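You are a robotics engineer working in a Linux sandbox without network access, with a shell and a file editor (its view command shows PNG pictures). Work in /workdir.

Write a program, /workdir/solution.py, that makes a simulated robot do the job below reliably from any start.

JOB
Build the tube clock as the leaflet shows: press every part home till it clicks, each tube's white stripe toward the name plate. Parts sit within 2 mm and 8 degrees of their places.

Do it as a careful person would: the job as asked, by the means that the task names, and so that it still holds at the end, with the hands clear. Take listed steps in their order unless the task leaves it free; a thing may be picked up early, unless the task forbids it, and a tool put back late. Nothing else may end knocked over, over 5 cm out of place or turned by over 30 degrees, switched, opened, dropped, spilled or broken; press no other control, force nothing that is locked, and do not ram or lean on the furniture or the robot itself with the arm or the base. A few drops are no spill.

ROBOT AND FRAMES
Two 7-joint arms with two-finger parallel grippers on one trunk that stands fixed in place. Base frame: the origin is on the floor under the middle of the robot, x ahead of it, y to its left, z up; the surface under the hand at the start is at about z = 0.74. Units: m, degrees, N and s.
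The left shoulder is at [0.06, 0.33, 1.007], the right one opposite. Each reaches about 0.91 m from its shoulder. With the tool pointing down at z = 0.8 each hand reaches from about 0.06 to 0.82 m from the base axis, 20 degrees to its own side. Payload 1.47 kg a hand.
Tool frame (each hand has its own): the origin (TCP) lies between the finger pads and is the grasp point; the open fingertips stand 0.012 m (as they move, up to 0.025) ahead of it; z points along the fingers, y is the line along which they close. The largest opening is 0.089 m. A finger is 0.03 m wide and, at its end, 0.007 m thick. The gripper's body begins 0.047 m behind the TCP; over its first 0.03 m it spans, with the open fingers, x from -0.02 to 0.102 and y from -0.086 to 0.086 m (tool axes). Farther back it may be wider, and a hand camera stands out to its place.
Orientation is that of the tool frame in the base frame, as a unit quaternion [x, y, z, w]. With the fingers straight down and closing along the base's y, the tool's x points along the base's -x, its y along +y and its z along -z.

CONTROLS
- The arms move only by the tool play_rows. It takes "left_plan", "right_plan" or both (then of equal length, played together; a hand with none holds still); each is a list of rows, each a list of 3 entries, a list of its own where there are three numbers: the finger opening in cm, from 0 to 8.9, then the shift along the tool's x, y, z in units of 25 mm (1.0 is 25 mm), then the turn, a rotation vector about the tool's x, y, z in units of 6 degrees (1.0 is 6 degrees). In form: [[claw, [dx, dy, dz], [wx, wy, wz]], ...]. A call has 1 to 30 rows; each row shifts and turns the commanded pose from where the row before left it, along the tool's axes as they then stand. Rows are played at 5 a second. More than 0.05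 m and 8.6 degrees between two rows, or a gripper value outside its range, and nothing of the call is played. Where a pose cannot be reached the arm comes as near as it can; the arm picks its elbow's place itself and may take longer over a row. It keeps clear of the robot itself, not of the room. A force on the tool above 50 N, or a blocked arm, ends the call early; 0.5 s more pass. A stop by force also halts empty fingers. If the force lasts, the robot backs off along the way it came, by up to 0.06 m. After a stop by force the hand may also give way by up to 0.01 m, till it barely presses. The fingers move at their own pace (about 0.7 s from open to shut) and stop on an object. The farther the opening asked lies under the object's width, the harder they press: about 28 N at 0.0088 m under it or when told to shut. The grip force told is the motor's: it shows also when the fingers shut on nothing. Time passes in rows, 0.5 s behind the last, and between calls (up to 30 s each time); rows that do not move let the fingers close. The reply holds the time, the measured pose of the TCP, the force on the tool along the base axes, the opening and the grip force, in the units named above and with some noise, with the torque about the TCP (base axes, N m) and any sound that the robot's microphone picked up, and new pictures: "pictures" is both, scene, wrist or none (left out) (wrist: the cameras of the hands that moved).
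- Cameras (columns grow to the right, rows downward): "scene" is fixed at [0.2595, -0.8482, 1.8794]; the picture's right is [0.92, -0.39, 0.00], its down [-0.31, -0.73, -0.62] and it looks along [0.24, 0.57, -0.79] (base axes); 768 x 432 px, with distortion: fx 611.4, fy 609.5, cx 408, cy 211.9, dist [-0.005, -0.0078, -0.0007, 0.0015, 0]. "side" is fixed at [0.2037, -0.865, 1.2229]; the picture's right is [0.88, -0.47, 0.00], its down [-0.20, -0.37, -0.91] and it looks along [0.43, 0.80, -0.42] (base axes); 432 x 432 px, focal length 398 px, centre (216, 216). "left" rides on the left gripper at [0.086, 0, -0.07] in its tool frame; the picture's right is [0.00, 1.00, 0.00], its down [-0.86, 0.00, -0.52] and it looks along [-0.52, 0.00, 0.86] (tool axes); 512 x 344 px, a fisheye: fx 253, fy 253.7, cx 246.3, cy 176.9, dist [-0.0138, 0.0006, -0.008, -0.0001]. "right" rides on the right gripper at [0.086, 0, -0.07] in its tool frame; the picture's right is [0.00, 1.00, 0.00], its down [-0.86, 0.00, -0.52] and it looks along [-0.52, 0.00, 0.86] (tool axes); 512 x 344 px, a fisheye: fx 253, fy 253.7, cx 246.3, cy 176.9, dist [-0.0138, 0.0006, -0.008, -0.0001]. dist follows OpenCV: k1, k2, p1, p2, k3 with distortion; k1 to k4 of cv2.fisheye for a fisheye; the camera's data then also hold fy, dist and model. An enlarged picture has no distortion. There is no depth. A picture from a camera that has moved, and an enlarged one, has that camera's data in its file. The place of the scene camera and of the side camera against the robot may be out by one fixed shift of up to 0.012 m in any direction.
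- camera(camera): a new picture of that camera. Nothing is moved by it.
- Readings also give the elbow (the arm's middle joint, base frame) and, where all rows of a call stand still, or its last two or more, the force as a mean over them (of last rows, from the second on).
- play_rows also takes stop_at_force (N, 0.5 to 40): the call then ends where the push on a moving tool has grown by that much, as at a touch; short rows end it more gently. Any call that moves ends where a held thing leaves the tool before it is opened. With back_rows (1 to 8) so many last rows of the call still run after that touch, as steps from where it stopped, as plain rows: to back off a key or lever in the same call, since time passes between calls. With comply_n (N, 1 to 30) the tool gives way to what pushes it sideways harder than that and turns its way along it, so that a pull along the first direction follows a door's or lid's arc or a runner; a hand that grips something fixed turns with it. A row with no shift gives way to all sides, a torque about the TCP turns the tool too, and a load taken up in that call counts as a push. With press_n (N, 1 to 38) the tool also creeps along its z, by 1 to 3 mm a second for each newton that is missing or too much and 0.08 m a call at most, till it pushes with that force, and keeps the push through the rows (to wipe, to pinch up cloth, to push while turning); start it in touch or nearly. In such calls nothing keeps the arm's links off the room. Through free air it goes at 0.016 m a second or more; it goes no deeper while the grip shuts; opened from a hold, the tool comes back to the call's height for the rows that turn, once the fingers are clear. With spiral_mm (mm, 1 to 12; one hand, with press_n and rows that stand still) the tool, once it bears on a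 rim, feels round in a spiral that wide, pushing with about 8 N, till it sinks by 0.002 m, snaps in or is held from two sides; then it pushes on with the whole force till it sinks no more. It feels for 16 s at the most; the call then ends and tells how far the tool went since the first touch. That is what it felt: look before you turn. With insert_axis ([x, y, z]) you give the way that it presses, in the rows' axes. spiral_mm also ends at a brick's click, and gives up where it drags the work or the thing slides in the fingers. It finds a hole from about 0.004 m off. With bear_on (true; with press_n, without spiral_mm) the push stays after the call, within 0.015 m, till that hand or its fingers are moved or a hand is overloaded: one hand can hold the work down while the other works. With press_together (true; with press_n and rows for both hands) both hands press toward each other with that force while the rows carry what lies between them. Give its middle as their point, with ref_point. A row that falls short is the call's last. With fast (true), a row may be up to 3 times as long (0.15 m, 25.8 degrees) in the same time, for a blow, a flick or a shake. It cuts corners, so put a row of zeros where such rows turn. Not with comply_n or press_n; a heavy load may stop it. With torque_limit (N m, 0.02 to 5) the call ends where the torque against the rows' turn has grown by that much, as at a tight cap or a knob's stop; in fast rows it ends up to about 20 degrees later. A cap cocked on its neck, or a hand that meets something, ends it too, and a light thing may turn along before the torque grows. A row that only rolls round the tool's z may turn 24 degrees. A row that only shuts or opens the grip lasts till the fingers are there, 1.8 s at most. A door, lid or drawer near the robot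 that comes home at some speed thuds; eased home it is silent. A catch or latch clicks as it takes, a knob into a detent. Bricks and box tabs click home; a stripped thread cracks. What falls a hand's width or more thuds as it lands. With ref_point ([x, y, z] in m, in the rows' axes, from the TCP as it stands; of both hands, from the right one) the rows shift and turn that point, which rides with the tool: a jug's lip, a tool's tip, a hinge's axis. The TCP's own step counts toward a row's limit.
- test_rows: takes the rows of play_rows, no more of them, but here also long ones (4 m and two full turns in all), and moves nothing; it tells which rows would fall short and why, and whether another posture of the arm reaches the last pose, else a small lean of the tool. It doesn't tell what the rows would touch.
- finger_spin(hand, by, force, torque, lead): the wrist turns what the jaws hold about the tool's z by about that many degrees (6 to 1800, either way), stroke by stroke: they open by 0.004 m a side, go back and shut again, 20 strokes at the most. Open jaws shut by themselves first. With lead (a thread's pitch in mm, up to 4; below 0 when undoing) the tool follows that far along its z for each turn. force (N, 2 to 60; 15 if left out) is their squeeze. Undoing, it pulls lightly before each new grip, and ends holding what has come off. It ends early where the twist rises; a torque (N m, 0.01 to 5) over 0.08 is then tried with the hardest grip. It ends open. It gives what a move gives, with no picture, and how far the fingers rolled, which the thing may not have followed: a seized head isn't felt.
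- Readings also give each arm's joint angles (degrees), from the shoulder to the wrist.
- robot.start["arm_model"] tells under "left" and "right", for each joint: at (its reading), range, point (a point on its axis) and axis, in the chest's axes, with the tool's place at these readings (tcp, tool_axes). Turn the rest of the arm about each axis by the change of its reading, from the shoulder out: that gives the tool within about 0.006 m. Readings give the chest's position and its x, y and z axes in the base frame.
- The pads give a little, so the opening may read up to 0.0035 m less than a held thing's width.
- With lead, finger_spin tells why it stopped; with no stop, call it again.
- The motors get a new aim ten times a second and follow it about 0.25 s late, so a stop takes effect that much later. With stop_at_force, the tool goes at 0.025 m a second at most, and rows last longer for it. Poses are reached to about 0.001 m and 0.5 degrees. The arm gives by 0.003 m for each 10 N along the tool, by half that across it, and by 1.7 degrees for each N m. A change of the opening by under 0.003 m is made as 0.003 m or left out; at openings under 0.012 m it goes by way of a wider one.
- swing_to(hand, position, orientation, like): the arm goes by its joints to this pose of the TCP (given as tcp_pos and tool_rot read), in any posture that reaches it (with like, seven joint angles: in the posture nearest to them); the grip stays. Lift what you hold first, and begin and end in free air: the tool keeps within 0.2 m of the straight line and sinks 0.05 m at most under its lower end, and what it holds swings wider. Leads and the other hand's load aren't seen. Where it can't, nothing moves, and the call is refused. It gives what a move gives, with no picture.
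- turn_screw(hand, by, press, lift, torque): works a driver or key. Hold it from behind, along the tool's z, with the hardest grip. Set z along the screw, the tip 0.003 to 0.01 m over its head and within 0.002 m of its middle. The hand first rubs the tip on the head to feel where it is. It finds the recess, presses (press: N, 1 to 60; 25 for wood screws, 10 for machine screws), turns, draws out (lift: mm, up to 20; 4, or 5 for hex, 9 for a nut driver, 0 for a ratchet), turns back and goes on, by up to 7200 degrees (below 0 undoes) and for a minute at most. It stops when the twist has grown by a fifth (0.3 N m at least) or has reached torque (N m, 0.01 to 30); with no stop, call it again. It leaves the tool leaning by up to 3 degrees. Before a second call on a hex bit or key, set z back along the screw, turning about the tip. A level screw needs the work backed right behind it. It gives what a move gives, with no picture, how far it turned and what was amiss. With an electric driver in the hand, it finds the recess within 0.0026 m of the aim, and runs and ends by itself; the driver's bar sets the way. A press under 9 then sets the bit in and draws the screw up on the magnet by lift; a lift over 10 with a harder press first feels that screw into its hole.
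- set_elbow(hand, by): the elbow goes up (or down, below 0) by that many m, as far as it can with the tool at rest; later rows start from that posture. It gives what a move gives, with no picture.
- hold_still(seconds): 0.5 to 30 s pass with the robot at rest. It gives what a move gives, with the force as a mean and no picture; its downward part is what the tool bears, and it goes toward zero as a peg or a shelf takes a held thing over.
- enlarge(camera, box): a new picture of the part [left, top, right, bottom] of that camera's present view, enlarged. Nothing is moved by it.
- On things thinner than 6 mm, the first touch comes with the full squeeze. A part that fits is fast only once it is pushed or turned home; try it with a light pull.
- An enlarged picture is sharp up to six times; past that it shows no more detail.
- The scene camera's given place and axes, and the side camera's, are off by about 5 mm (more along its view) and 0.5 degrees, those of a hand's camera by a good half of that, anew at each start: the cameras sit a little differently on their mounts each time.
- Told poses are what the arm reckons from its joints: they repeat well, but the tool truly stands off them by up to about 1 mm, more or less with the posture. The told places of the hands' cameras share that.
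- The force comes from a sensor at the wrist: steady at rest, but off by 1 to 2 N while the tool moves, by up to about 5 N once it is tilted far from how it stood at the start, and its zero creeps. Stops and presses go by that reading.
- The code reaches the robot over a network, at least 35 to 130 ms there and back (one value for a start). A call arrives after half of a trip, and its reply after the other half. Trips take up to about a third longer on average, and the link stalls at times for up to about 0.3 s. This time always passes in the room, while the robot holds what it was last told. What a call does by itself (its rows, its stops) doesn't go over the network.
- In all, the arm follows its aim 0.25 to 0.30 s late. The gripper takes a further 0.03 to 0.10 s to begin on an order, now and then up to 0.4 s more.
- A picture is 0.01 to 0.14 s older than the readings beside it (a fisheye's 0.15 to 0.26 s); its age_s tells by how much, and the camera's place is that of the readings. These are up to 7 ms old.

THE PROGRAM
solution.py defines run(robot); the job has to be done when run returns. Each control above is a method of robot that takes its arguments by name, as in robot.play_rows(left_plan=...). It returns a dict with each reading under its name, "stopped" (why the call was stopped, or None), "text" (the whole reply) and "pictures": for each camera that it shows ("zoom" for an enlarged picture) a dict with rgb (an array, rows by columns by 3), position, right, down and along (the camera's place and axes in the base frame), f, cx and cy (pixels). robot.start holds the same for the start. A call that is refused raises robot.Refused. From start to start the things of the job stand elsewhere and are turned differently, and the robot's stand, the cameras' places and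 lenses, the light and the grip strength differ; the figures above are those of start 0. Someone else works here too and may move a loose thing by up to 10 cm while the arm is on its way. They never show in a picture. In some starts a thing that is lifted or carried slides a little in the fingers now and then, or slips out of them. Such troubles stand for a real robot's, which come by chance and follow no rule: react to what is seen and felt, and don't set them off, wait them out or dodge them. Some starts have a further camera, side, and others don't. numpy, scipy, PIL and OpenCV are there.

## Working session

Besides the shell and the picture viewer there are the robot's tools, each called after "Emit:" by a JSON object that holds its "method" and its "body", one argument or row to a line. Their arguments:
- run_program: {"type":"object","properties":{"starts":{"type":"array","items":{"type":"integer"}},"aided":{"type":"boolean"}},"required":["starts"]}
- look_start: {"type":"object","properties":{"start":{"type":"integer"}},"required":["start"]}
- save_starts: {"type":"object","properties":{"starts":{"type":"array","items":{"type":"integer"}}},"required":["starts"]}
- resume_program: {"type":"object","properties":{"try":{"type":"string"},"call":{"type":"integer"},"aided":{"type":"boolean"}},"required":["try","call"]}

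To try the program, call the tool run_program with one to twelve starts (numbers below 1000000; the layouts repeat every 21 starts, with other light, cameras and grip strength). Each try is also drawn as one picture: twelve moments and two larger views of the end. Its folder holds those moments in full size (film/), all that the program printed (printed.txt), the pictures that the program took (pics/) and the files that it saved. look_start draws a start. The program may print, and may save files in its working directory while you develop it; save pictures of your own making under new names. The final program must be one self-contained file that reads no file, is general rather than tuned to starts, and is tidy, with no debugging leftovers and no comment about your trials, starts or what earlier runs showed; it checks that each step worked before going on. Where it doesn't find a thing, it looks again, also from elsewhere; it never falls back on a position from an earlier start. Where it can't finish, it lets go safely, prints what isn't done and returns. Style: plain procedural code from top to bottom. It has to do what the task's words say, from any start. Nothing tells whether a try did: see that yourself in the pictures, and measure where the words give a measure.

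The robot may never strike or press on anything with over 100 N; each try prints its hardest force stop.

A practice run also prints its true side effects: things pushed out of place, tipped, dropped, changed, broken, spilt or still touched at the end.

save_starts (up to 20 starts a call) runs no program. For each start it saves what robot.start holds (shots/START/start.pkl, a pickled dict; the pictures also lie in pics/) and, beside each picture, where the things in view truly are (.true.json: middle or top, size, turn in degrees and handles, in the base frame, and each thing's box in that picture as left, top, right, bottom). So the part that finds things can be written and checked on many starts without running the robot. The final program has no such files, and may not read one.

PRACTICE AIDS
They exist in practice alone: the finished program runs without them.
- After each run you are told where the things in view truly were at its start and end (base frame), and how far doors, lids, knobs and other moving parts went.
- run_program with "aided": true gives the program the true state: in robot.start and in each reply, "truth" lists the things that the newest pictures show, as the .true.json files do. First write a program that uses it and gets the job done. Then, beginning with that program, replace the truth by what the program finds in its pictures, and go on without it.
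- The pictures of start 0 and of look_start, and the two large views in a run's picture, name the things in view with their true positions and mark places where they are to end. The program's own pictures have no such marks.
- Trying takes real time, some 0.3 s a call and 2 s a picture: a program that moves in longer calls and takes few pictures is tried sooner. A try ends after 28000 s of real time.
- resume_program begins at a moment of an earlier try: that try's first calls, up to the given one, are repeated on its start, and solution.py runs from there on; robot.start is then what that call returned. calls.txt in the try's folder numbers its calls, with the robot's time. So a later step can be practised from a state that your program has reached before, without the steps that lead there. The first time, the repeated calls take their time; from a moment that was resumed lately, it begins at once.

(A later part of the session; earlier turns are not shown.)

```bash
cd /workdir; for s in 8 5 6; do grep -E "^(==|  T| inhand|Trace)" runs/014_start$s/printed.txt | sed -E 's/ +/ /g; s/ None//; s/ False//; s/T [a-z]+//' | awk '/w3|w2big| c /{ $0=$0; n=split($0,a,/[][]/); split(a[4],b," "); printf "%s[%s] %s %s z%s%s | ", a[1],a[2],b[1],b[2],b[3],a[7]; if($1=="c")print ""; next} {print}'; done
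```

```text
== timer left fit [-1.68 0.46 0. -0. 0. 0.58] 0.99
 inhand [ 0. 0. 0. 0. -0. -0.] 0.0 0.0
  w3 [0. 0.] 0.66 -0.54 z-4.39 |   w2big [0. 0.] -0.18 -0.27 z-4.4 |   c [0. 0.] 0.43 0.82 z-4.21 | 
  w3 [0.1 0.3] 0.77 -0.13 z-4.3 |   w2big [0.1 0.3] 0.12 0.82 z-4.2 |   c [0.1 0.3] 0.12 0.71 z-4.21 | 
  w3 [ 0.1 -0.5] 0.86 -0.64 z-4.39 |   w2big [ 0.1 -0.5] 0.5 -0.5 z-4.3 |   c [ 0.1 -0.5] 0.1 -0.3 z-4.61 | 
  w3 [ 0.1 -0.5] 1.03 0.51 z-4.2 |   P8 [ 0.1 -0.5] [ 1.13 0.61 -4.3 0.43 -0.27 0.31] [0.1, -0.5, 7.4]
  P12 [ 0.1 -0.5] [ 1.12 0.61 -4.31 0.59 -0.28 0.23] [-1.7, 0.0, 12.4]
  P16 [ 0.1 -0.5] [ 1.08 0.66 -4.41 0.83 -0.36 0.31] [-1.7, 0.1, 15.7]
  P20 [ 0.1 -0.5] [ 1.12 0.7 -4.41 1.07 -0.44 0.23] [-2.0, 0.5, 20.0]
  P24 [ 0.1 -0.5] [ 1.01 0.88 -4.53 1.72 -0.44 -0.01] [-3.2, 1.1, 25.0]
  P28 [ 0.1 -0.5] [ 1.01 1.07 -4.53 2.21 -0.45 -0.01] [-0.8, 0.0, 27.2]
== logic left fit [-0.48 1.31 0. -0. 0. 0.55] 0.98
 inhand [-0.2 -0.22 0.51 0.07 -0.57 -0. ] 0.75 0.0168
  w3 [0. 0.] 0.02 -0.07 z5.83 |   w2big [0. 0.] -0.53 -0.1 z6.42 |   c [0. 0.] 0.32 -0.16 z5.83 | 
  w3 [0.4 0.2] 0.38 -0. z5.82 |   w2big [0.4 0.2] 0.57 -0.16 z6.38 |   c [0.4 0.2] 0.86 -0.16 z5.64 | 
  w3 [-0.2 0.2] -0.33 0.07 z6. |   w2big [-0.2 0.2] -0.47 -0.06 z6.4 |   c [-0.2 0.2] 0.47 -0.04 z5.34 | 
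  w3 [-0.2 0.2] -0.12 0.06 z5.88 |   P8 [-0.2 0.2] [ 0.07 0.06 5.3 0.16 -0. -0.05] [-0.9, -0.6, 7.0]
  P12 [-0.2 0.2] [ 0.22 0.1 5.2 0.4 -0.08 -0.05] [-1.1, -0.2, 11.7]
  P16 [-0.2 0.2] [ 0.32 0. -0.28 0.4 -0.25 -0.05] [-1.3, 1.1, 14.3] snap
== buzzer left fit [-1.46 -1.41 0. 0. 0. 0.27] 0.94
 inhand [ 0.1 -0.05 -0.06 -0. 0.07 -0.01] 0.27 0.0161
  w3 [0. 0.] -0.26 0.38 z5.2 |   w2big [0. 0.] -0.25 0.57 z5.8 |   c [0. 0.] 0.44 0.36 z5.39 | 
  w3 [0.1 0.1] 0.34 0.36 z5.2 |   w2big [0.1 0.1] 0.24 0.38 z5.71 |   c [0.1 0.1] 0.48 0.41 z5.39 | 
  w3 [0. 0.2] 0.08 0.32 z5.19 |   w2big [0. 0.2] -0.41 -0.07 z5.2 |   c [0. 0.2] 0.53 0.17 z5.7 | 
  w3 [0. 0.2] -0.11 0.52 z5.3 |   P8 [0. 0.2] [-0.07 0.47 5.19 0.23 -0.2 -0.08] [-1.5, 1.0, 8.1]
  P12 [0. 0.2] [-0.13 0.52 5.18 0.47 -0.44 -0.08] [-0.8, 1.1, 12.4]
  P16 [0. 0.2] [-0.48 0.37 4.38 0.55 -0.52 -0.08] [-2.0, 1.8, 15.3]
  P20 [0. 0.2] [-0.99 0.17 -1.13 0.87 -0.53 -0.08] [2.3, -0.9, 13.4] snap
== power left fit [ 2.02 -0.5 0. 0. -0. 0.47] 0.81
 inhand [-0.14 -0.33 0.04 0.02 -0.69 0.02] 0.61 0.0173
  w3 [0. 0.] 0.3 -0.55 z6.28 |   w2big [0. 0.] 0.09 0.03 z6.21 |   c [0. 0.] 0.6 0.3 z6.07 | 
  w3 [-0.3 -0.1] 0.39 0.12 z6.21 |   w2big [-0.3 -0.1] -0.25 -0.21 z5.88 |   c [-0.3 -0.1] 0.3 0.75 z6.23 | 
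  w3 [-0.2 0.2] 0.55 0.39 z6.22 |   w2big [-0.2 0.2] -0. -0.09 z5.98 |   c [-0.2 0.2] -0.23 1. z5.97 | 
  w3 [-0.2 0.2] 1.05 0.6 z6.02 |   P8 [-0.2 0.2] [ 2. 0.72 5.23 0.08 -0.27 0.09] [-0.8, -0.3, 7.8]
  P12 [-0.2 0.2] [ 2.25 0.74 4.91 0.33 -0.19 -0.07] [-1.2, -0.4, 11.0]
  P16 [-0.2 0.2] [ 2.3 0.7 -0.4 0.41 -0.11 0.09] [-2.0, 1.0, 15.1] snap
== timer left fit [-1.76 -0.27 0. -0. -0. 0.32] 1.0
 inhand [-0. 0.86 0.1 -0.16 0.36 -0. ] 0.79 0.0177
  w3 [0. 0.] -1.05 -0.69 z6.2 |   w2big [0. 0.] 0.56 0.49 z6.61 |   c [0. 0.] -0.67 0.23 z6.51 | 
  w3 [0.1 0.3] 0.74 0.21 z6.4 |   w2big [0.1 0.3] 0.1 0.48 z6.39 |   c [0.1 0.3] 0.13 0.07 z6.29 | 
  w3 [ 0.1 -0.5] -0.94 -0.83 z5.99 |   w2big [ 0.1 -0.5] -0.16 -0.77 z5.91 |   c [ 0.1 -0.5] 0.2 -0.6 z5.8 | 
  w3 [ 0.1 -0.5] -0.5 -0.67 z5.7 |   P8 [ 0.1 -0.5] [-0.53 -0.75 5.6 0.17 -0.16 -0.17] [0.8, 2.4, 8.6]
  P12 [ 0.1 -0.5] [-0.74 -0.74 5.4 0.28 -0.17 -0.17] [0.2, 2.3, 11.4]
  P16 [ 0.1 -0.5] [-0.88 -0.88 5.19 0.51 -0.19 -0.17] [1.2, 0.6, 13.5]
  P20 [ 0.1 -0.5] [-1.09 -0.95 5.09 0.51 -0.19 -0.28] [-0.6, 1.3, 20.0]
  P24 [ 0.1 -0.5] [-1.25 -0.89 4.89 0.41 -0.07 -0.17] [-0.3, 1.6, 23.9]
  P28 [ 0.1 -0.5] [-1.29 -0.98 4.79 0.4 -0.18 -0.17] [-1.4, 1.6, 28.4]
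== logic left fit [ 0.01 -0.93 0. 0. 0. 0.01] 0.87
 inhand [ 0.02 -0.25 0.19 0.01 0.98 -0.07] 0.64 0.0172
  w3 [0. 0.] 0.09 -0.2 z6.33 |   w2big [0. 0.] 0.01 -0.01 z6.3 |   c [0. 0.] -0.89 -0.02 z5.29 | 
  w3 [0.4 0.2] 1.8 1.15 z6.02 |   w2big [0.4 0.2] 1.08 1.03 z6.19 |   c [0.4 0.2] -0.58 -0.2 z5.57 | 
  w3 [-0.2 0.2] 0.28 -0.19 z6.2 |   w2big [-0.2 0.2] -0.19 -0.18 z6.39 |   c [-0.2 0.2] -1.07 -0.1 z5.47 | 
  w3 [-0.2 0.2] 0.3 -0.06 z6.1 |   P8 [-0.2 0.2] [-0.91 -0.12 5.09 -0.05 0.13 0.15] [-0.4, 1.3, 7.9]
  P12 [-0.2 0.2] [-1.17 -0.01 3.07 0.07 0.24 0.15] [-1.8, 1.7, 11.9]
  P16 [-0.2 0.2] [-1.1 -0.12 -0.27 0.33 0.56 0.03] [-1.7, 1.9, 16.3] snap
== buzzer left fit [-0.76 1.08 0. -0. 0. 0.28] 0.92
 inhand [ 0.34 0.35 -0.55 -0.09 0.15 0.06] 0.81 0.016
  w3 [0. 0.] -0.61 -0.84 z6.3 |   w2big [0. 0.] 0.11 0.55 z6.19 |   c [0. 0.] 0.04 0.29 z6.21 | 
  w3 [0.1 0.1] -1.01 -0.61 z6.1 |   w2big [0.1 0.1] 0.12 0.7 z6.2 |   c [0.1 0.1] -0.45 0.45 z6.2 | 
  w3 [0. 0.2] 0.42 0.19 z6.1 |   w2big [0. 0.2] -0.67 -0.53 z6.4 |   c [0. 0.2] -0.04 0.51 z6.3 | 
  w3 [0. 0.2] -0.69 0.25 z6.3 |   P8 [0. 0.2] [-0.69 0.25 6.3 0.01 0.2 0.21] [0.3, 0.6, 7.8]
  P12 [0. 0.2] [-0.76 0.26 6.3 0.02 0.31 0.21] [0.0, 0.3, 11.0]
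  P16 [0. 0.2] [-0.85 0.34 6.19 0.13 0.3 0.21] [-1.1, 0.4, 15.8]
  P20 [0. 0.2] [-0.92 0.42 6.09 0.25 0.41 0.21] [-1.0, 1.3, 20.2]
  P24 [0. 0.2] [-0.93 0.39 6.09 0.37 0.4 0.21] [-1.7, 1.1, 23.5]
  P28 [0. 0.2] [-1.05 0.53 5.98 0.62 0.61 0.21] [-0.8, 0.3, 27.0]
== power left fit [-0.01 -0.52 0. -0. 0. 0.05] 0.79
 inhand [ 0.24 0.33 -0.14 -0.06 0.29 0.05] 0.27 0.0
  w3 [0. 0.] -0.76 0.92 z-3.62 |   w2big [0. 0.] -0.03 1.13 z-3.61 |   c [0. 0.] -0.37 -0.35 z-3.72 | 
  w3 [-0.3 -0.1] -0.7 0.26 z-3.61 |   w2big [-0.3 -0.1] -0.19 -0.18 z-3.49 |   c [-0.3 -0.1] -0.86 -0.24 z-3.62 | 
  w3 [-0.2 0.2] -0.63 1.04 z-3.62 |   w2big [-0.2 0.2] -0.17 1.29 z-3.52 |   c [-0.2 0.2] -0.75 0.36 z-3.62 | 
  w3 [-0.2 0.2] -1.03 0.3 z-3.63 |   P8 [-0.2 0.2] [-1.09 0.38 -3.65 0.23 0.41 0.12] [-1.9, 2.0, 8.7]
  P12 [-0.2 0.2] [-1.13 0.48 -3.77 0.6 0.6 0.12] [-0.3, 0.9, 12.4]
  P16 [-0.2 0.2] [-1.1 0.42 -3.75 0.46 0.39 0.13] [-1.0, 1.1, 15.3]
  P20 [-0.2 0.2] [-1.06 0.54 -3.86 0.7 0.48 0.13] [-0.8, 1.6, 19.8]
  P24 [-0.2 0.2] [-1.08 0.48 -3.86 0.93 0.46 0.13] [-1.9, 1.9, 24.8]
  P28 [-0.2 0.2] [-1.11 0.61 -3.99 1.18 0.67 0.13] [-1.6, 2.4, 29.5]
== timer left fit [ 0.14 0.21 0. -0. 0. -0.07] 0.94
 inhand [ 0.27 -0.28 -0.25 0.22 0.49 0.16] 0.66 0.0176
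  w3 [0. 0.] 0.29 -0.1 z6.41 |   w2big [0. 0.] -0.12 -0.15 z6.29 |   c [0. 0.] 0.41 0.61 z5.82 | 
  w3 [0.1 0.3] 0.26 0.31 z5.9 |   w2big [0.1 0.3] -0.05 -0.1 z6.1 |   c [0.1 0.3] 0.19 0.45 z5.72 | 
  w3 [ 0.1 -0.5] -0.05 -0.25 z5.7 |   w2big [ 0.1 -0.5] -0.13 0.02 z6.01 |   c [ 0.1 -0.5] 0.72 0.14 z5.72 | 
  w3 [ 0.1 -0.5] -0.28 0.2 z5.6 |   P8 [ 0.1 -0.5] [-0.3 0.11 5.41 0.12 -0.36 -0.1 ] [-0.8, 1.5, 7.9]
  P12 [ 0.1 -0.5] [-0.41 0.13 5.21 0.26 -0.53 -0.1 ] [-2.4, 1.5, 12.3]
  P16 [ 0.1 -0.5] [-0.31 -0.03 5.02 0.48 -0.95 -0.09] [-0.7, 1.8, 15.5]
  P20 [ 0.1 -0.5] [-0.48 -0.05 4.73 0.7 -1.22 -0.09] [-1.3, 0.3, 19.3]
  P24 [ 0.1 -0.5] [-0.63 0.03 4.63 0.77 -1.3 -0.09] [-2.2, 1.5, 23.9]
  P28 [ 0.1 -0.5] [-0.72 -0.09 4.45 0.98 -1.73 -0.09] [0.5, 0.4, 26.5]
== logic left fit [-2.11 -1.4 0. 0. 0. -0.14] 0.99
 inhand [ 0.31 -0.01 0.04 -0.02 1.21 -0.04] 0.57 0.0168
  w3 [0. 0.] -0. -0.12 z6.49 |   w2big [0. 0.] -0.78 0.25 z6.39 |   c [0. 0.] 0.09 0.46 z6.36 | 
  w3 [0.4 0.2] 0.86 1.07 z6.43 |   w2big [0.4 0.2] 0.41 1.16 z6.34 |   c [0.4 0.2] 1.09 1.1 z6.15 | 
  w3 [-0.2 0.2] -0.17 0.76 z6.21 |   w2big [-0.2 0.2] -0.04 -0.13 z6.29 |   c [-0.2 0.2] -0.01 0.62 z6.15 | 
  w3 [-0.2 0.2] 0.02 -0.01 z6.29 |   P8 [-0.2 0.2] [ 0.67 1. 6.33 0.43 -0.34 -0.21] [-0.4, 0.5, 7.1]
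  P12 [-0.2 0.2] [ 0.84 1.23 6.24 0.66 -0.44 -0.12] [-1.1, 0.5, 11.3]
  P16 [-0.2 0.2] [ 0.75 1.25 6.24 0.66 -0.44 -0.12] [-0.9, 0.7, 15.1]
  P20 [-0.2 0.2] [ 0.78 1.21 6.15 0.9 -0.54 0.04] [-2.0, 0.9, 21.3]
  P24 [-0.2 0.2] [ 0.77 1.22 6.07 1.04 -0.71 0.04] [-1.1, 0.5, 23.3]
  P28 [-0.2 0.2] [ 0.73 1.05 5.99 1.03 -0.87 0.2 ] [-1.2, 0.5, 27.6]
== buzzer left fit [ 0.23 1.31 0. -0. 0. 0.01] 0.93
 inhand [-0.08 0.02 0.09 -0.03 -0.09 -0.04] 0.25 0.0159
  w3 [0. 0.] 0. 0.33 z5.79 |   w2big [0. 0.] 0.07 0.62 z6.49 |   c [0. 0.] 1.08 1.29 z5.89 | 
  w3 [0.1 0.1] -0. 0.58 z5.59 |   w2big [0.1 0.1] 0.05 0.52 z6.79 |   c [0.1 0.1] 0.66 0.88 z5.89 | 
  w3 [0. 0.2] 0.19 0.45 z5.9 |   w2big [0. 0.2] 0.29 0.78 z6.29 |   c [0. 0.2] 0.43 0.63 z5.9 | 
  w3 [0. 0.2] 0.14 0.78 z5.7 |   P8 [0. 0.2] [ 0.04 0.79 5.7 0.04 -0.16 0.02] [-0.4, 1.1, 7.2]
  P12 [0. 0.2] [ 0.07 0.74 5.49 0.27 -0.43 0.02] [-0.6, 1.2, 12.5]
  P16 [0. 0.2] [-0.63 0.51 4.49 0.18 -0.5 -0.06] [-1.5, 2.0, 16.2]
  P20 [0. 0.2] [-1.32 0.98 -0.81 0.43 -0.44 -0.06] [-3.0, 3.2, 20.9] snap
== power left fit [-0.54 -2.11 0. -0. 0. -0.11] 0.78
 inhand [ 0.26 -0.01 -0.05 0.01 0.36 0.02] 0.62 0.0168
  w3 [0. 0.] -0.14 0.43 z6.02 |   w2big [0. 0.] 0.14 0.25 z6.67 |   c [0. 0.] 0.15 0.63 z6.51 | 
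  w3 [-0.3 -0.1] -0.38 0.27 z5.92 |   w2big [-0.3 -0.1] -0.05 0.31 z6.79 |   c [-0.3 -0.1] 0.22 0.41 z6.13 | 
  w3 [-0.2 0.2] -0.39 0.41 z6. |   w2big [-0.2 0.2] -0.03 0.42 z6.81 |   c [-0.2 0.2] -0.29 0.41 z6.11 | 
  w3 [-0.2 0.2] -0.61 0.36 z6.11 |   P8 [-0.2 0.2] [-0.41 0.44 5.85 0.21 -0.49 0.11] [-0.4, 0.8, 6.8]
  P12 [-0.2 0.2] [-0.66 0.19 5.16 0.36 -0.67 0.11] [-0.9, 1.3, 11.9]
  P16 [-0.2 0.2] [-1.07 0.26 4.78 0.51 -0.84 0.11] [-1.3, 2.7, 16.4]
  P20 [-0.2 0.2] [-1.6 0.35 -0.12 0.67 0.04 0.11] [-2.9, 2.6, 21.4] snap
```

```bash
cd /workdir; ls; ls src dev runs; cat src/a_geom.py src/b_model.py
```

```text
dev
pics
runs
shots
solution.py
src
start0
v
dev:
e0.pkl
exp1.py
exp2.py
exp3.py
exp4.py
fits.pkl
kin.py
lib0.py
meas.py
mont.py
mounts.pkl
off.py
p2p.py
sq.py
t1.py
t2.py
t3.py
t4.py

runs:
002_start0
003_start0
004_start0
005_start15
005_start18
006_start15
006_start18
006_start39
007_start0
008_start0
009_start0
010_start22
010_start27
010_start31
010_start33
010_start34
010_start35
010_start36
010_start39
010_start40
011_start0
011_start11
011_start3
011_start8
012_start3
012_start5
012_start6
012_start8
013_start5
014_start5
014_start6
014_start8

src:
a_geom.py
b_model.py
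c_vision.py
e_motion.py
import cv2
import numpy as np
from scipy.ndimage import map_coordinates
from scipy.spatial.transform import Rotation

MM = 0.001
TABLE_Z = 0.74
HANDS = ("left", "right")
X, Y, Z = np.eye(3)


# ---------------------------------------------------------------- poses

def shift(x=0.0, y=0.0, z=0.0):
    """A pose (4 x 4) that only translates."""
    pose = np.eye(4)
    pose[:3, 3] = x, y, z
    return pose


def spin(axis, degrees):
    """A pose that only turns; the axis may carry a length of its own."""
    pose = np.eye(4)
    pose[:3, :3] = cv2.Rodrigues(np.radians(degrees) * np.asarray(axis, float))[0]
    return pose


def inverse(pose):
    return np.linalg.inv(pose)


def place(pose, points):
    return np.asarray(points) @ pose[:3, :3].T + pose[:3, 3]


def turn_vector(pose):
    """The turn of a pose as a rotation vector in degrees."""
    return np.degrees(Rotation.from_matrix(pose[:3, :3]).as_rotvec())


def heading(vector):
    return np.degrees(np.arctan2(vector[1], vector[0]))


def wrap(degrees):
    return (degrees + 180) % 360 - 180


def tilt_of(pose):
    return np.degrees(np.arccos(np.clip(pose[2, 2], -1, 1)))


def apart(a, b):
    """The level distance between two poses."""
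    return np.hypot(*(a[:2, 3] - b[:2, 3]))


# ---------------------------------------------------------------- shapes
# A thing is a list of convex solids (colour, corners, traced), lowest first, given in mm
# from the middle of its foot. The outlines of the traced solids serve for measuring.

def block(colour, x, y, z0, z1, half_x, half_y, traced=False):
    corners = [[x + a * half_x, y + b * half_y, z] for z in {z0, z1} for a in (-1, 1) for b in (-1, 1)]
    return colour, np.array(corners) * MM, traced


def lathe(colour, x, y, profile, traced=False):
    """A round solid from its (height, radius) pairs."""
    angles = np.arange(32) * np.pi / 16
    corners = [[x + r * np.cos(a), y + r * np.sin(a), z] for z, r in profile for a in angles]
    return colour, np.array(corners) * MM, traced


def board(colour, length):
    return [block("black", 0, -9, 0, 6, length / 2 - 3, 1.3), block("black", 0, 9, 0, 6, length / 2 - 6, 1.3),
            block(colour, 0, 0, 6, 7.6, length / 2, 11.5), block(colour, 0, 0, 7.6, 7.6, length / 2, 11.5, True)]


MODULES = {"timer": (-10, 28, "red"), "logic": (-54, 44, "blue"),
           "buzzer": (66, 20, "yellow"), "power": (30, 36, "green")}
TUBE_XS = (-101, -71, -15, 15, 71, 101)
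LAMP_XS = (-43, 43)
KNOB_XS = (-108, 108)

SHAPES = {
    "timer": board("red", 28) + [
        block("silver", 10.5, 2, 7.6, 10.8, 1.2, 3.8), lathe("black", -2, 1.9, [(7.6, 9), (13.6, 9)]),
        lathe("black", -2, 1.9, [(13.6, 8.3), (15.6, 8.3)]), lathe("silver", -2, 1.9, [(15.6, 7.9)], True)],
    "logic": board("blue", 44) + [
        block("black", 13, 1.5, 7.6, 9.6, 5, 4.5), block("silver", -7, 1.6, 7.6, 15.6, 12, 8.5),
        block("silver", -7, 1.6, 15.6, 15.6, 11.7, 8.2, True)],
    "buzzer": board("yellow", 20) + [
        lathe("black", 0, 2, [(7.6, 8), (16.6, 8), (17.5, 7.2)], True), lathe("silver", 0, 2, [(17.5, 1.4)], True)],
    "power": board("green", 36) + [
        lathe("navy", 10, 2, [(7.6, 4.4), (18.5, 4.4)], True), block("yellow", -6, 1.5, 7.6, 18.5, 8.4, 8.3, True),
        block("black", -6, 1.5, 18.8, 18.8, 2.8, 8.3)],
    "hood": [block("smoke", 0, 0, 0, 26.3, 84.3, 20, True)],
    "knob": [lathe("shade", 0, 0, [(0, 11), (15, 11)]), lathe("brass", 0, 0, [(15, 10.45)], True)],
    "lamp": [lathe("brass", 0, 0, [(0, 2.3), (7, 2.3)]), lathe("black", 0, 0, [(6.8, 5.45), (25.3, 5.45)], True),
             lathe("orange", 0, 0, [(25.3, 4), (38.7, 4), (40.7, 3.46), (42.2, 2), (42.7, 0.5)], True)],
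    "tube": [lathe("black", 0, 0, [(0, 6), (7.5, 6)]), lathe("black", 0, 0, [(7.8, 11), (16.7, 11)], True),
             lathe("glass", 0, 0, [(17, 9.3), (54, 9.3), (59, 5)]), lathe("beige", 0, 0, [(49.8, 7.6)], True)],
    "plinth": [block("brown", 0, 0, 0, 22, 129.5, 57), block("black", 0, 0, 23.6, 23.6, 124, 51.5)]
    + [block(colour, x, 27, 23.6, 23.6, length / 2 + 1, 14) for x, length, colour in MODULES.values()]
    + [block("white", x, y, 31.1, 31.1, length / 2 - short, 3.06, True)
       for x, length, _ in MODULES.values() for y, short in ((18, 1.28), (36, 4.28))]
    + [lathe("white", x, -26, [(31.5, 12 if x in TUBE_XS else 6)], True) for x in TUBE_XS + LAMP_XS],
}


def tip_reach(gap):
    """How far the fingertips stand ahead of the TCP at an opening."""
    return np.sqrt(0.055 ** 2 - ((gap - 0.019) / 2) ** 2) - 0.0296


def hand_solids(gap):
    """The gripper in its tool frame: both fingers with their knuckles, then palm, wrist and cameras."""
    half, tip = gap / 2 / MM, tip_reach(gap) / MM
    solids = []
    for side in (-1, 1):
        solids += [block("hand", 0, side * (half + 3.5), tip - 12, tip, 15, 3.5),
                   block("hand", 0, side * (half + 7), tip - 47, tip - 12, 15.5, 7),
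                   block("hand", 0, side * (34 + 0.7 * half), -70, tip - 47, 13, 24)]
    return solids + [block("hand", 0, 0, -90, -47, 24, 52), block("hand", 0, 0, -260, -90, 42, 50),
                     block("hand", 88, 0, -100, -60, 18, 15), block("hand", -48, 0, -125, -80, 14, 17)]
```

```bash
cd /workdir; cat src/c_vision.py src/e_motion.py
```

```text
# ---------------------------------------------------------------- pictures

def project(picture, points):
    """The pixels at which points of the base frame show."""
    local = place(inverse(picture["pose"]), points)
    x, y, z = local[..., 0], local[..., 1], local[..., 2]
    if picture.get("model") == "fisheye":
        radius = np.maximum(np.hypot(x, y), 1e-9)
        angle = np.arctan2(radius, z)
        scale = angle * np.polyval(np.r_[picture["dist"][::-1], 1], angle ** 2) / radius
    else:
        scale = 1 / np.maximum(z, 1e-3)
    return np.stack([picture["cx"] + picture["f"] * x * scale,
                     picture["cy"] + picture.get("fy", picture["f"]) * y * scale], -1)


def camera_pose(picture):
    pose = shift(*picture["position"])
    pose[:3, :3] = np.array([picture["right"], picture["down"], picture["along"]]).T
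    return pose


def remount(picture, correction):
    """The picture with its camera set right on its mount."""
    mount = picture["mount"] @ correction
    return dict(picture, mount=mount, pose=mount @ inverse(picture["mount"]) @ picture["pose"])


def draw_solids(picture, solids, pose, size):
    """A map of which solid (counted from 1) shows at each pixel."""
    labels = np.zeros(size, np.uint8)
    for number, (_, corners, _) in enumerate(solids, 1):
        hull = cv2.convexHull(project(picture, place(pose, corners)).astype(np.float32))
        cv2.fillConvexPoly(labels, np.round(hull * 16).astype(np.int32), number, shift=4)
    return labels


def outline(picture, corners, pose):
    """Points along a solid's outline as the camera sees it, with their outward directions."""
    pixels = project(picture, place(pose, corners))
    order = cv2.convexHull(pixels.astype(np.float32), returnPoints=False).ravel()
    ring = np.r_[order, order[0]]
    run = np.r_[0, np.cumsum(np.linalg.norm(np.diff(corners[ring], axis=0), axis=1))]
    steps = np.linspace(0, run[-1], int(np.clip(run[-1] / (2 * MM), 16, 80)), endpoint=False) + 0.3 * MM
    points = np.stack([np.interp(steps, run, corners[ring, k]) for k in range(3)], 1)
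    along = np.diff(pixels[ring], axis=0)[np.searchsorted(run, steps).clip(1, len(order)) - 1]
    return points, along[:, ::-1] * [1, -1] / np.maximum(np.linalg.norm(along, axis=1), 1e-9)[:, None]


def sample(image, pixels, order=1):
    """An image's values at pixels; 0 outside it."""
    return map_coordinates(image, [pixels[..., 1], pixels[..., 0]], order=order)


def trace_edges(picture, solids, pose, reach):
    """Find a thing's outlines within reach (m) of where the pose puts them.

    Gives the model's points, the pixels found for them, the outward directions, the pixels
    per metre and the edges' contrast."""
    labels = draw_solids(picture, solids, pose, picture["free"].shape)
    found = [(np.zeros((0, 3)), np.zeros((0, 2)), np.zeros((0, 2)), np.zeros(0), np.zeros(0))]
    for number, (colour, corners, traced) in enumerate(solids, 1):
        if not traced:
            continue
        points, normals = outline(picture, corners, pose)
        pixels = project(picture, place(pose, points))
        scale = picture["f"] / np.linalg.norm(place(pose, corners.mean(0)) - picture["pose"][:3, 3])
        steps = np.arange(-1, 1.001, 0.5 / max(2.5, round(reach * scale))) * max(2.5, round(reach * scale))
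        lines = pixels[:, None] + steps[:, None] * normals[:, None]
        seen = (sample(labels, pixels - 2 * normals, 0) == number) & (sample(labels, pixels + 2 * normals, 0) < number)
        seen &= sample(picture["free"], lines, 0).all(1)
        if not seen.any():
            continue
        points, normals, pixels, lines = points[seen], normals[seen], pixels[seen], lines[seen]
        across = normals[:, None, ::-1] * [1.5, -1.5]
        profiles = np.stack([sum(sample(layer, lines + k * across) for k in (-1, 0, 1)) / 3
                             for layer in picture["layers"]], -1)
        rim = np.stack([sample(layer, pixels - max(3, reach * scale / 2) * normals) for layer in picture["layers"]], -1)
        unlike = np.linalg.norm(profiles - (255 if colour == "white" else np.median(rim, 0)), axis=-1)
        rise = unlike[:, 2:] - unlike[:, :-2]
        rows, peak = np.arange(len(rise)), rise[:, 1:-1].argmax(1) + 1
        before, top, after = (rise[rows, peak + k] for k in (-1, 0, 1))
        offset = steps[peak + 1] + 0.25 * (before - after) / np.minimum(before - 2 * top + after, -1e-6)
        contrast = top * (top >= before) * (top >= after)
        found.append((points, pixels + offset[:, None] * normals, normals, np.full(len(points), scale), contrast))
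    return [np.concatenate(column) for column in zip(*found)]


def nudge(values):
    """A small motion from three shifts (mm) and three turns (degrees)."""
    return shift(*np.asarray(values[:3]) * MM) @ spin(values[3:6], 1)


def fit_pose(pictures, solids, pose, slack, reach=3.0, mount_slack=1e-3):
    """Refine a pose by a thing's outlines.

    slack tells how far it may be off in its own axes (three times mm, three times degrees).
    Gives the pose, the share of the outline that agrees and the correction of the camera."""
    slack = np.r_[np.maximum(slack, 1e-3), np.ones(6) * mount_slack]
    values, share = np.zeros(12), 0.0

    def corrected(values):
        return pose @ nudge(values[:6] * slack[:6]), [remount(p, nudge(values[6:] * slack[6:])) for p in pictures]

    def misses(values):
        now, views = corrected(values)
        return np.concatenate([((project(view, place(now, points)) - pixels) * normals).sum(1) / scale / MM
                               for view, (points, pixels, normals, scale, _) in zip(views, edges)])

    for step in reach, max(0.6 * reach, 0.8), max(0.3 * reach, 0.8), 0.8, 0.6:
        now, views = corrected(values)
        edges = [trace_edges(view, solids, now, step * MM) for view in views]
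        weight = np.clip((np.concatenate([edge[4] for edge in edges]) - 1) / 3, 0, 1)
        if weight.sum() < 8:
            return pose, 0.0, np.eye(4)
        miss = misses(values)
        slopes = np.stack([(misses(values + 0.01 * unit) - miss) / 0.01 for unit in np.eye(12)], 1)
        change = np.zeros(12)
        for width in np.geomspace(step, 0.25 * step, 8):
            trust = weight / (1 + ((miss + slopes @ change) / width) ** 2) ** 2 / (3 * width) ** 2
            change = -np.linalg.solve(slopes.T * trust @ slopes + np.eye(12), slopes.T * trust @ miss + values)
        values = values + change
        share = np.mean((np.abs(miss + slopes @ change) < 0.35) & (weight > 0.3))
    return corrected(values)[0], share, nudge(values[6:] * slack[6:])


# ---------------------------------------------------------------- arms

ARMS = {}


def take_readings(reply):
    """Keep the newest readings of both arms."""
    for hand, arm in ARMS.items():
        if hand + "_tcp_pos" in reply:
            arm["tool"] = shift(*reply[hand + "_tcp_pos"])
            arm["tool"][:3, :3] = Rotation.from_quat(reply[hand + "_tool_rot"]).as_matrix()
            arm["gap"] = reply[hand + "_finger_gap"]
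            arm["joints"] = np.array(reply[hand + "_joint angles"])
    return reply


def learn_arms(start):
    for hand in HANDS:
        model, chest = start["arm_model"][hand], np.array(start["chest position"])
        rest = shift(*(chest + model["tcp"]))
        rest[:3, :3] = Rotation.from_matrix(np.array(model["tool_axes"]).T).as_matrix()
        axes = np.array(model["axis"])
        ARMS[hand] = {"at": np.array(model["at"]), "range": np.array(model["range"]), "rest": rest,
                      "points": chest + model["point"], "axes": axes / np.linalg.norm(axes, axis=1)[:, None],
                      "opening": start[hand + "_finger_gap"], "lens": start["pictures"][hand], "fix": np.eye(4)}
    take_readings(start)
    for arm in ARMS.values():
        arm["mount"] = inverse(arm["tool"]) @ camera_pose(arm["lens"])
        arm["aim"] = arm["tool"]


def arm_chain(hand, joints):
    """The tool's pose and each joint's point and axis at these joint angles."""
    arm, moved, points, axes = ARMS[hand], np.eye(4), [], []
    for point, axis, angle in zip(arm["points"], arm["axes"], joints - arm["at"]):
        points.append(place(moved, point))
        axes.append(moved[:3, :3] @ axis)
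        link = spin(axis, angle)
        link[:3, 3] = point - link[:3, :3] @ point
        moved = moved @ link
    return moved @ arm["rest"], np.array(points), np.array(axes)


def joints_for(hand, tool):
    """Joint angles of the elbow-up posture for a tool pose, or None if it is out of easy reach."""
    arm = ARMS[hand]
    wrist = place(tool, -0.25 * Z) - arm["points"][0]
    joints = np.array([heading(wrist) * arm["axes"][0, 2], 20, 0, 90, 0, 70, 0])
    now, _, axes = arm_chain(hand, joints)
    joints[6] = heading([now[:3, 0] @ tool[:3, 0], np.cross(now[:3, 0], tool[:3, 0]) @ axes[6]])
    low, high = arm["range"][:, 0] + 10, arm["range"][:, 1] - 10
    ease = np.array([1, 1, 0.35, 1, 0.6, 1, 1])
    for _ in range(25):
        now, points, axes = arm_chain(hand, joints)
        miss = np.r_[tool[:3, 3] - now[:3, 3], 0.25 * cv2.Rodrigues(tool[:3, :3] @ now[:3, :3].T)[0].ravel()]
        if np.linalg.norm(miss) < 0.3 * MM:
            return joints if np.all((low < joints) & (joints < high)) else None
        jacobian = np.vstack([np.cross(axes, now[:3, 3] - points).T, 0.25 * axes.T]) * ease
        change = np.degrees(jacobian.T @ np.linalg.solve(jacobian @ jacobian.T + 2e-4 * np.eye(6), miss)) * ease
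        joints = joints + change * min(1, 25 / np.abs(change).max())
    return None


def play(robot, hand, rows, **options):
    for first in range(0, len(rows), 30):
        reply = take_readings(robot.play_rows(**{hand + "_plan": rows[first:first + 30]}, **options))
        if reply["stopped"]:
            break
    if reply["stopped"] or "press_n" in options:
        ARMS[hand]["aim"] = ARMS[hand]["tool"]
    return reply


def still_rows(hand, count):
    return [[ARMS[hand]["opening"] * 100, [0, 0, 0], [0, 0, 0]]] * count


def move_straight(robot, hand, goal, pace=0.03, **options):
    """Move the tool along a line, by pace (m) a row."""
    step = inverse(ARMS[hand]["aim"]) @ goal
    ARMS[hand]["aim"] = goal
    turn = turn_vector(step)
    count = int(max(np.linalg.norm(step[:3, 3]) / pace, np.linalg.norm(turn) / 8)) + 1
    rows = [[ARMS[hand]["opening"] * 100, (place(spin(turn, -k / count), step[:3, 3]) / count / 0.025).tolist(),
             (turn / count / 6).tolist()] for k in range(count)]
    return play(robot, hand, rows, **options)


def set_opening(robot, hand, opening):
    ARMS[hand]["opening"] = float(np.clip(opening, 0, 0.089))
    return play(robot, hand, still_rows(hand, 2))


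def swing(robot, hand, goal):
    joints = joints_for(hand, goal)
    if joints is None:
        raise Setback("a pose is out of reach")
    take_readings(robot.swing_to(hand=hand, position=goal[:3, 3].tolist(), like=joints.tolist(),
                                 orientation=Rotation.from_matrix(goal[:3, :3]).as_quat().tolist()))
    ARMS[hand]["aim"] = goal


def tool_down(yaw, lean=0.0):
    """The tool pointing down with its camera toward yaw, leaning so that the camera rises."""
    return spin(Z, yaw) @ spin(Y, -lean) @ spin(X, 180)


def raised(pose, height):
    return shift(z=height) @ pose


class Setback(Exception):
    """A step did not work and has to be tried afresh."""


def prepare(hand, picture):
    """Add to a hand camera's picture its pose, its smoothed layers and where the fingers hide nothing."""
    arm = ARMS[hand]
    picture = remount(dict(picture, pose=camera_pose(picture), mount=arm["tool"] @ arm["mount"]), arm["fix"])
    fingers = draw_solids(picture, hand_solids(arm["gap"])[:6], arm["tool"], picture["rgb"].shape[:2])
    picture["free"] = cv2.erode((fingers == 0).astype(np.uint8), np.ones((7, 7), np.uint8))
    picture["layers"] = cv2.split(cv2.GaussianBlur(picture["rgb"].astype(np.float32), (0, 0), 0.8))
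    return picture


def close_up(robot, hand, points, margin=0.012):
    """An enlarged picture around points of the base frame."""
    arm = ARMS[hand]
    lens = dict(arm["lens"], pose=arm["tool"] @ arm["mount"])
    pixels = project(lens, points)
    distance = np.linalg.norm(np.mean(points, 0) - lens["pose"][:3, 3])
    size = np.array(lens["rgb"].shape[1::-1])
    half = np.clip(np.ptp(pixels, axis=0).max() / 2 + margin * lens["f"] / distance, 43, 140)
    middle = np.clip((pixels.min(0) + pixels.max(0)) / 2, half, size - half)
    box = np.r_[middle - half, middle + half].astype(int).tolist()
    return prepare(hand, robot.enlarge(camera=hand, box=box)["pictures"]["zoom"])


def corners_of(kind, pose):
    return place(pose, np.concatenate([corners for _, corners, _ in SHAPES[kind]]))
```

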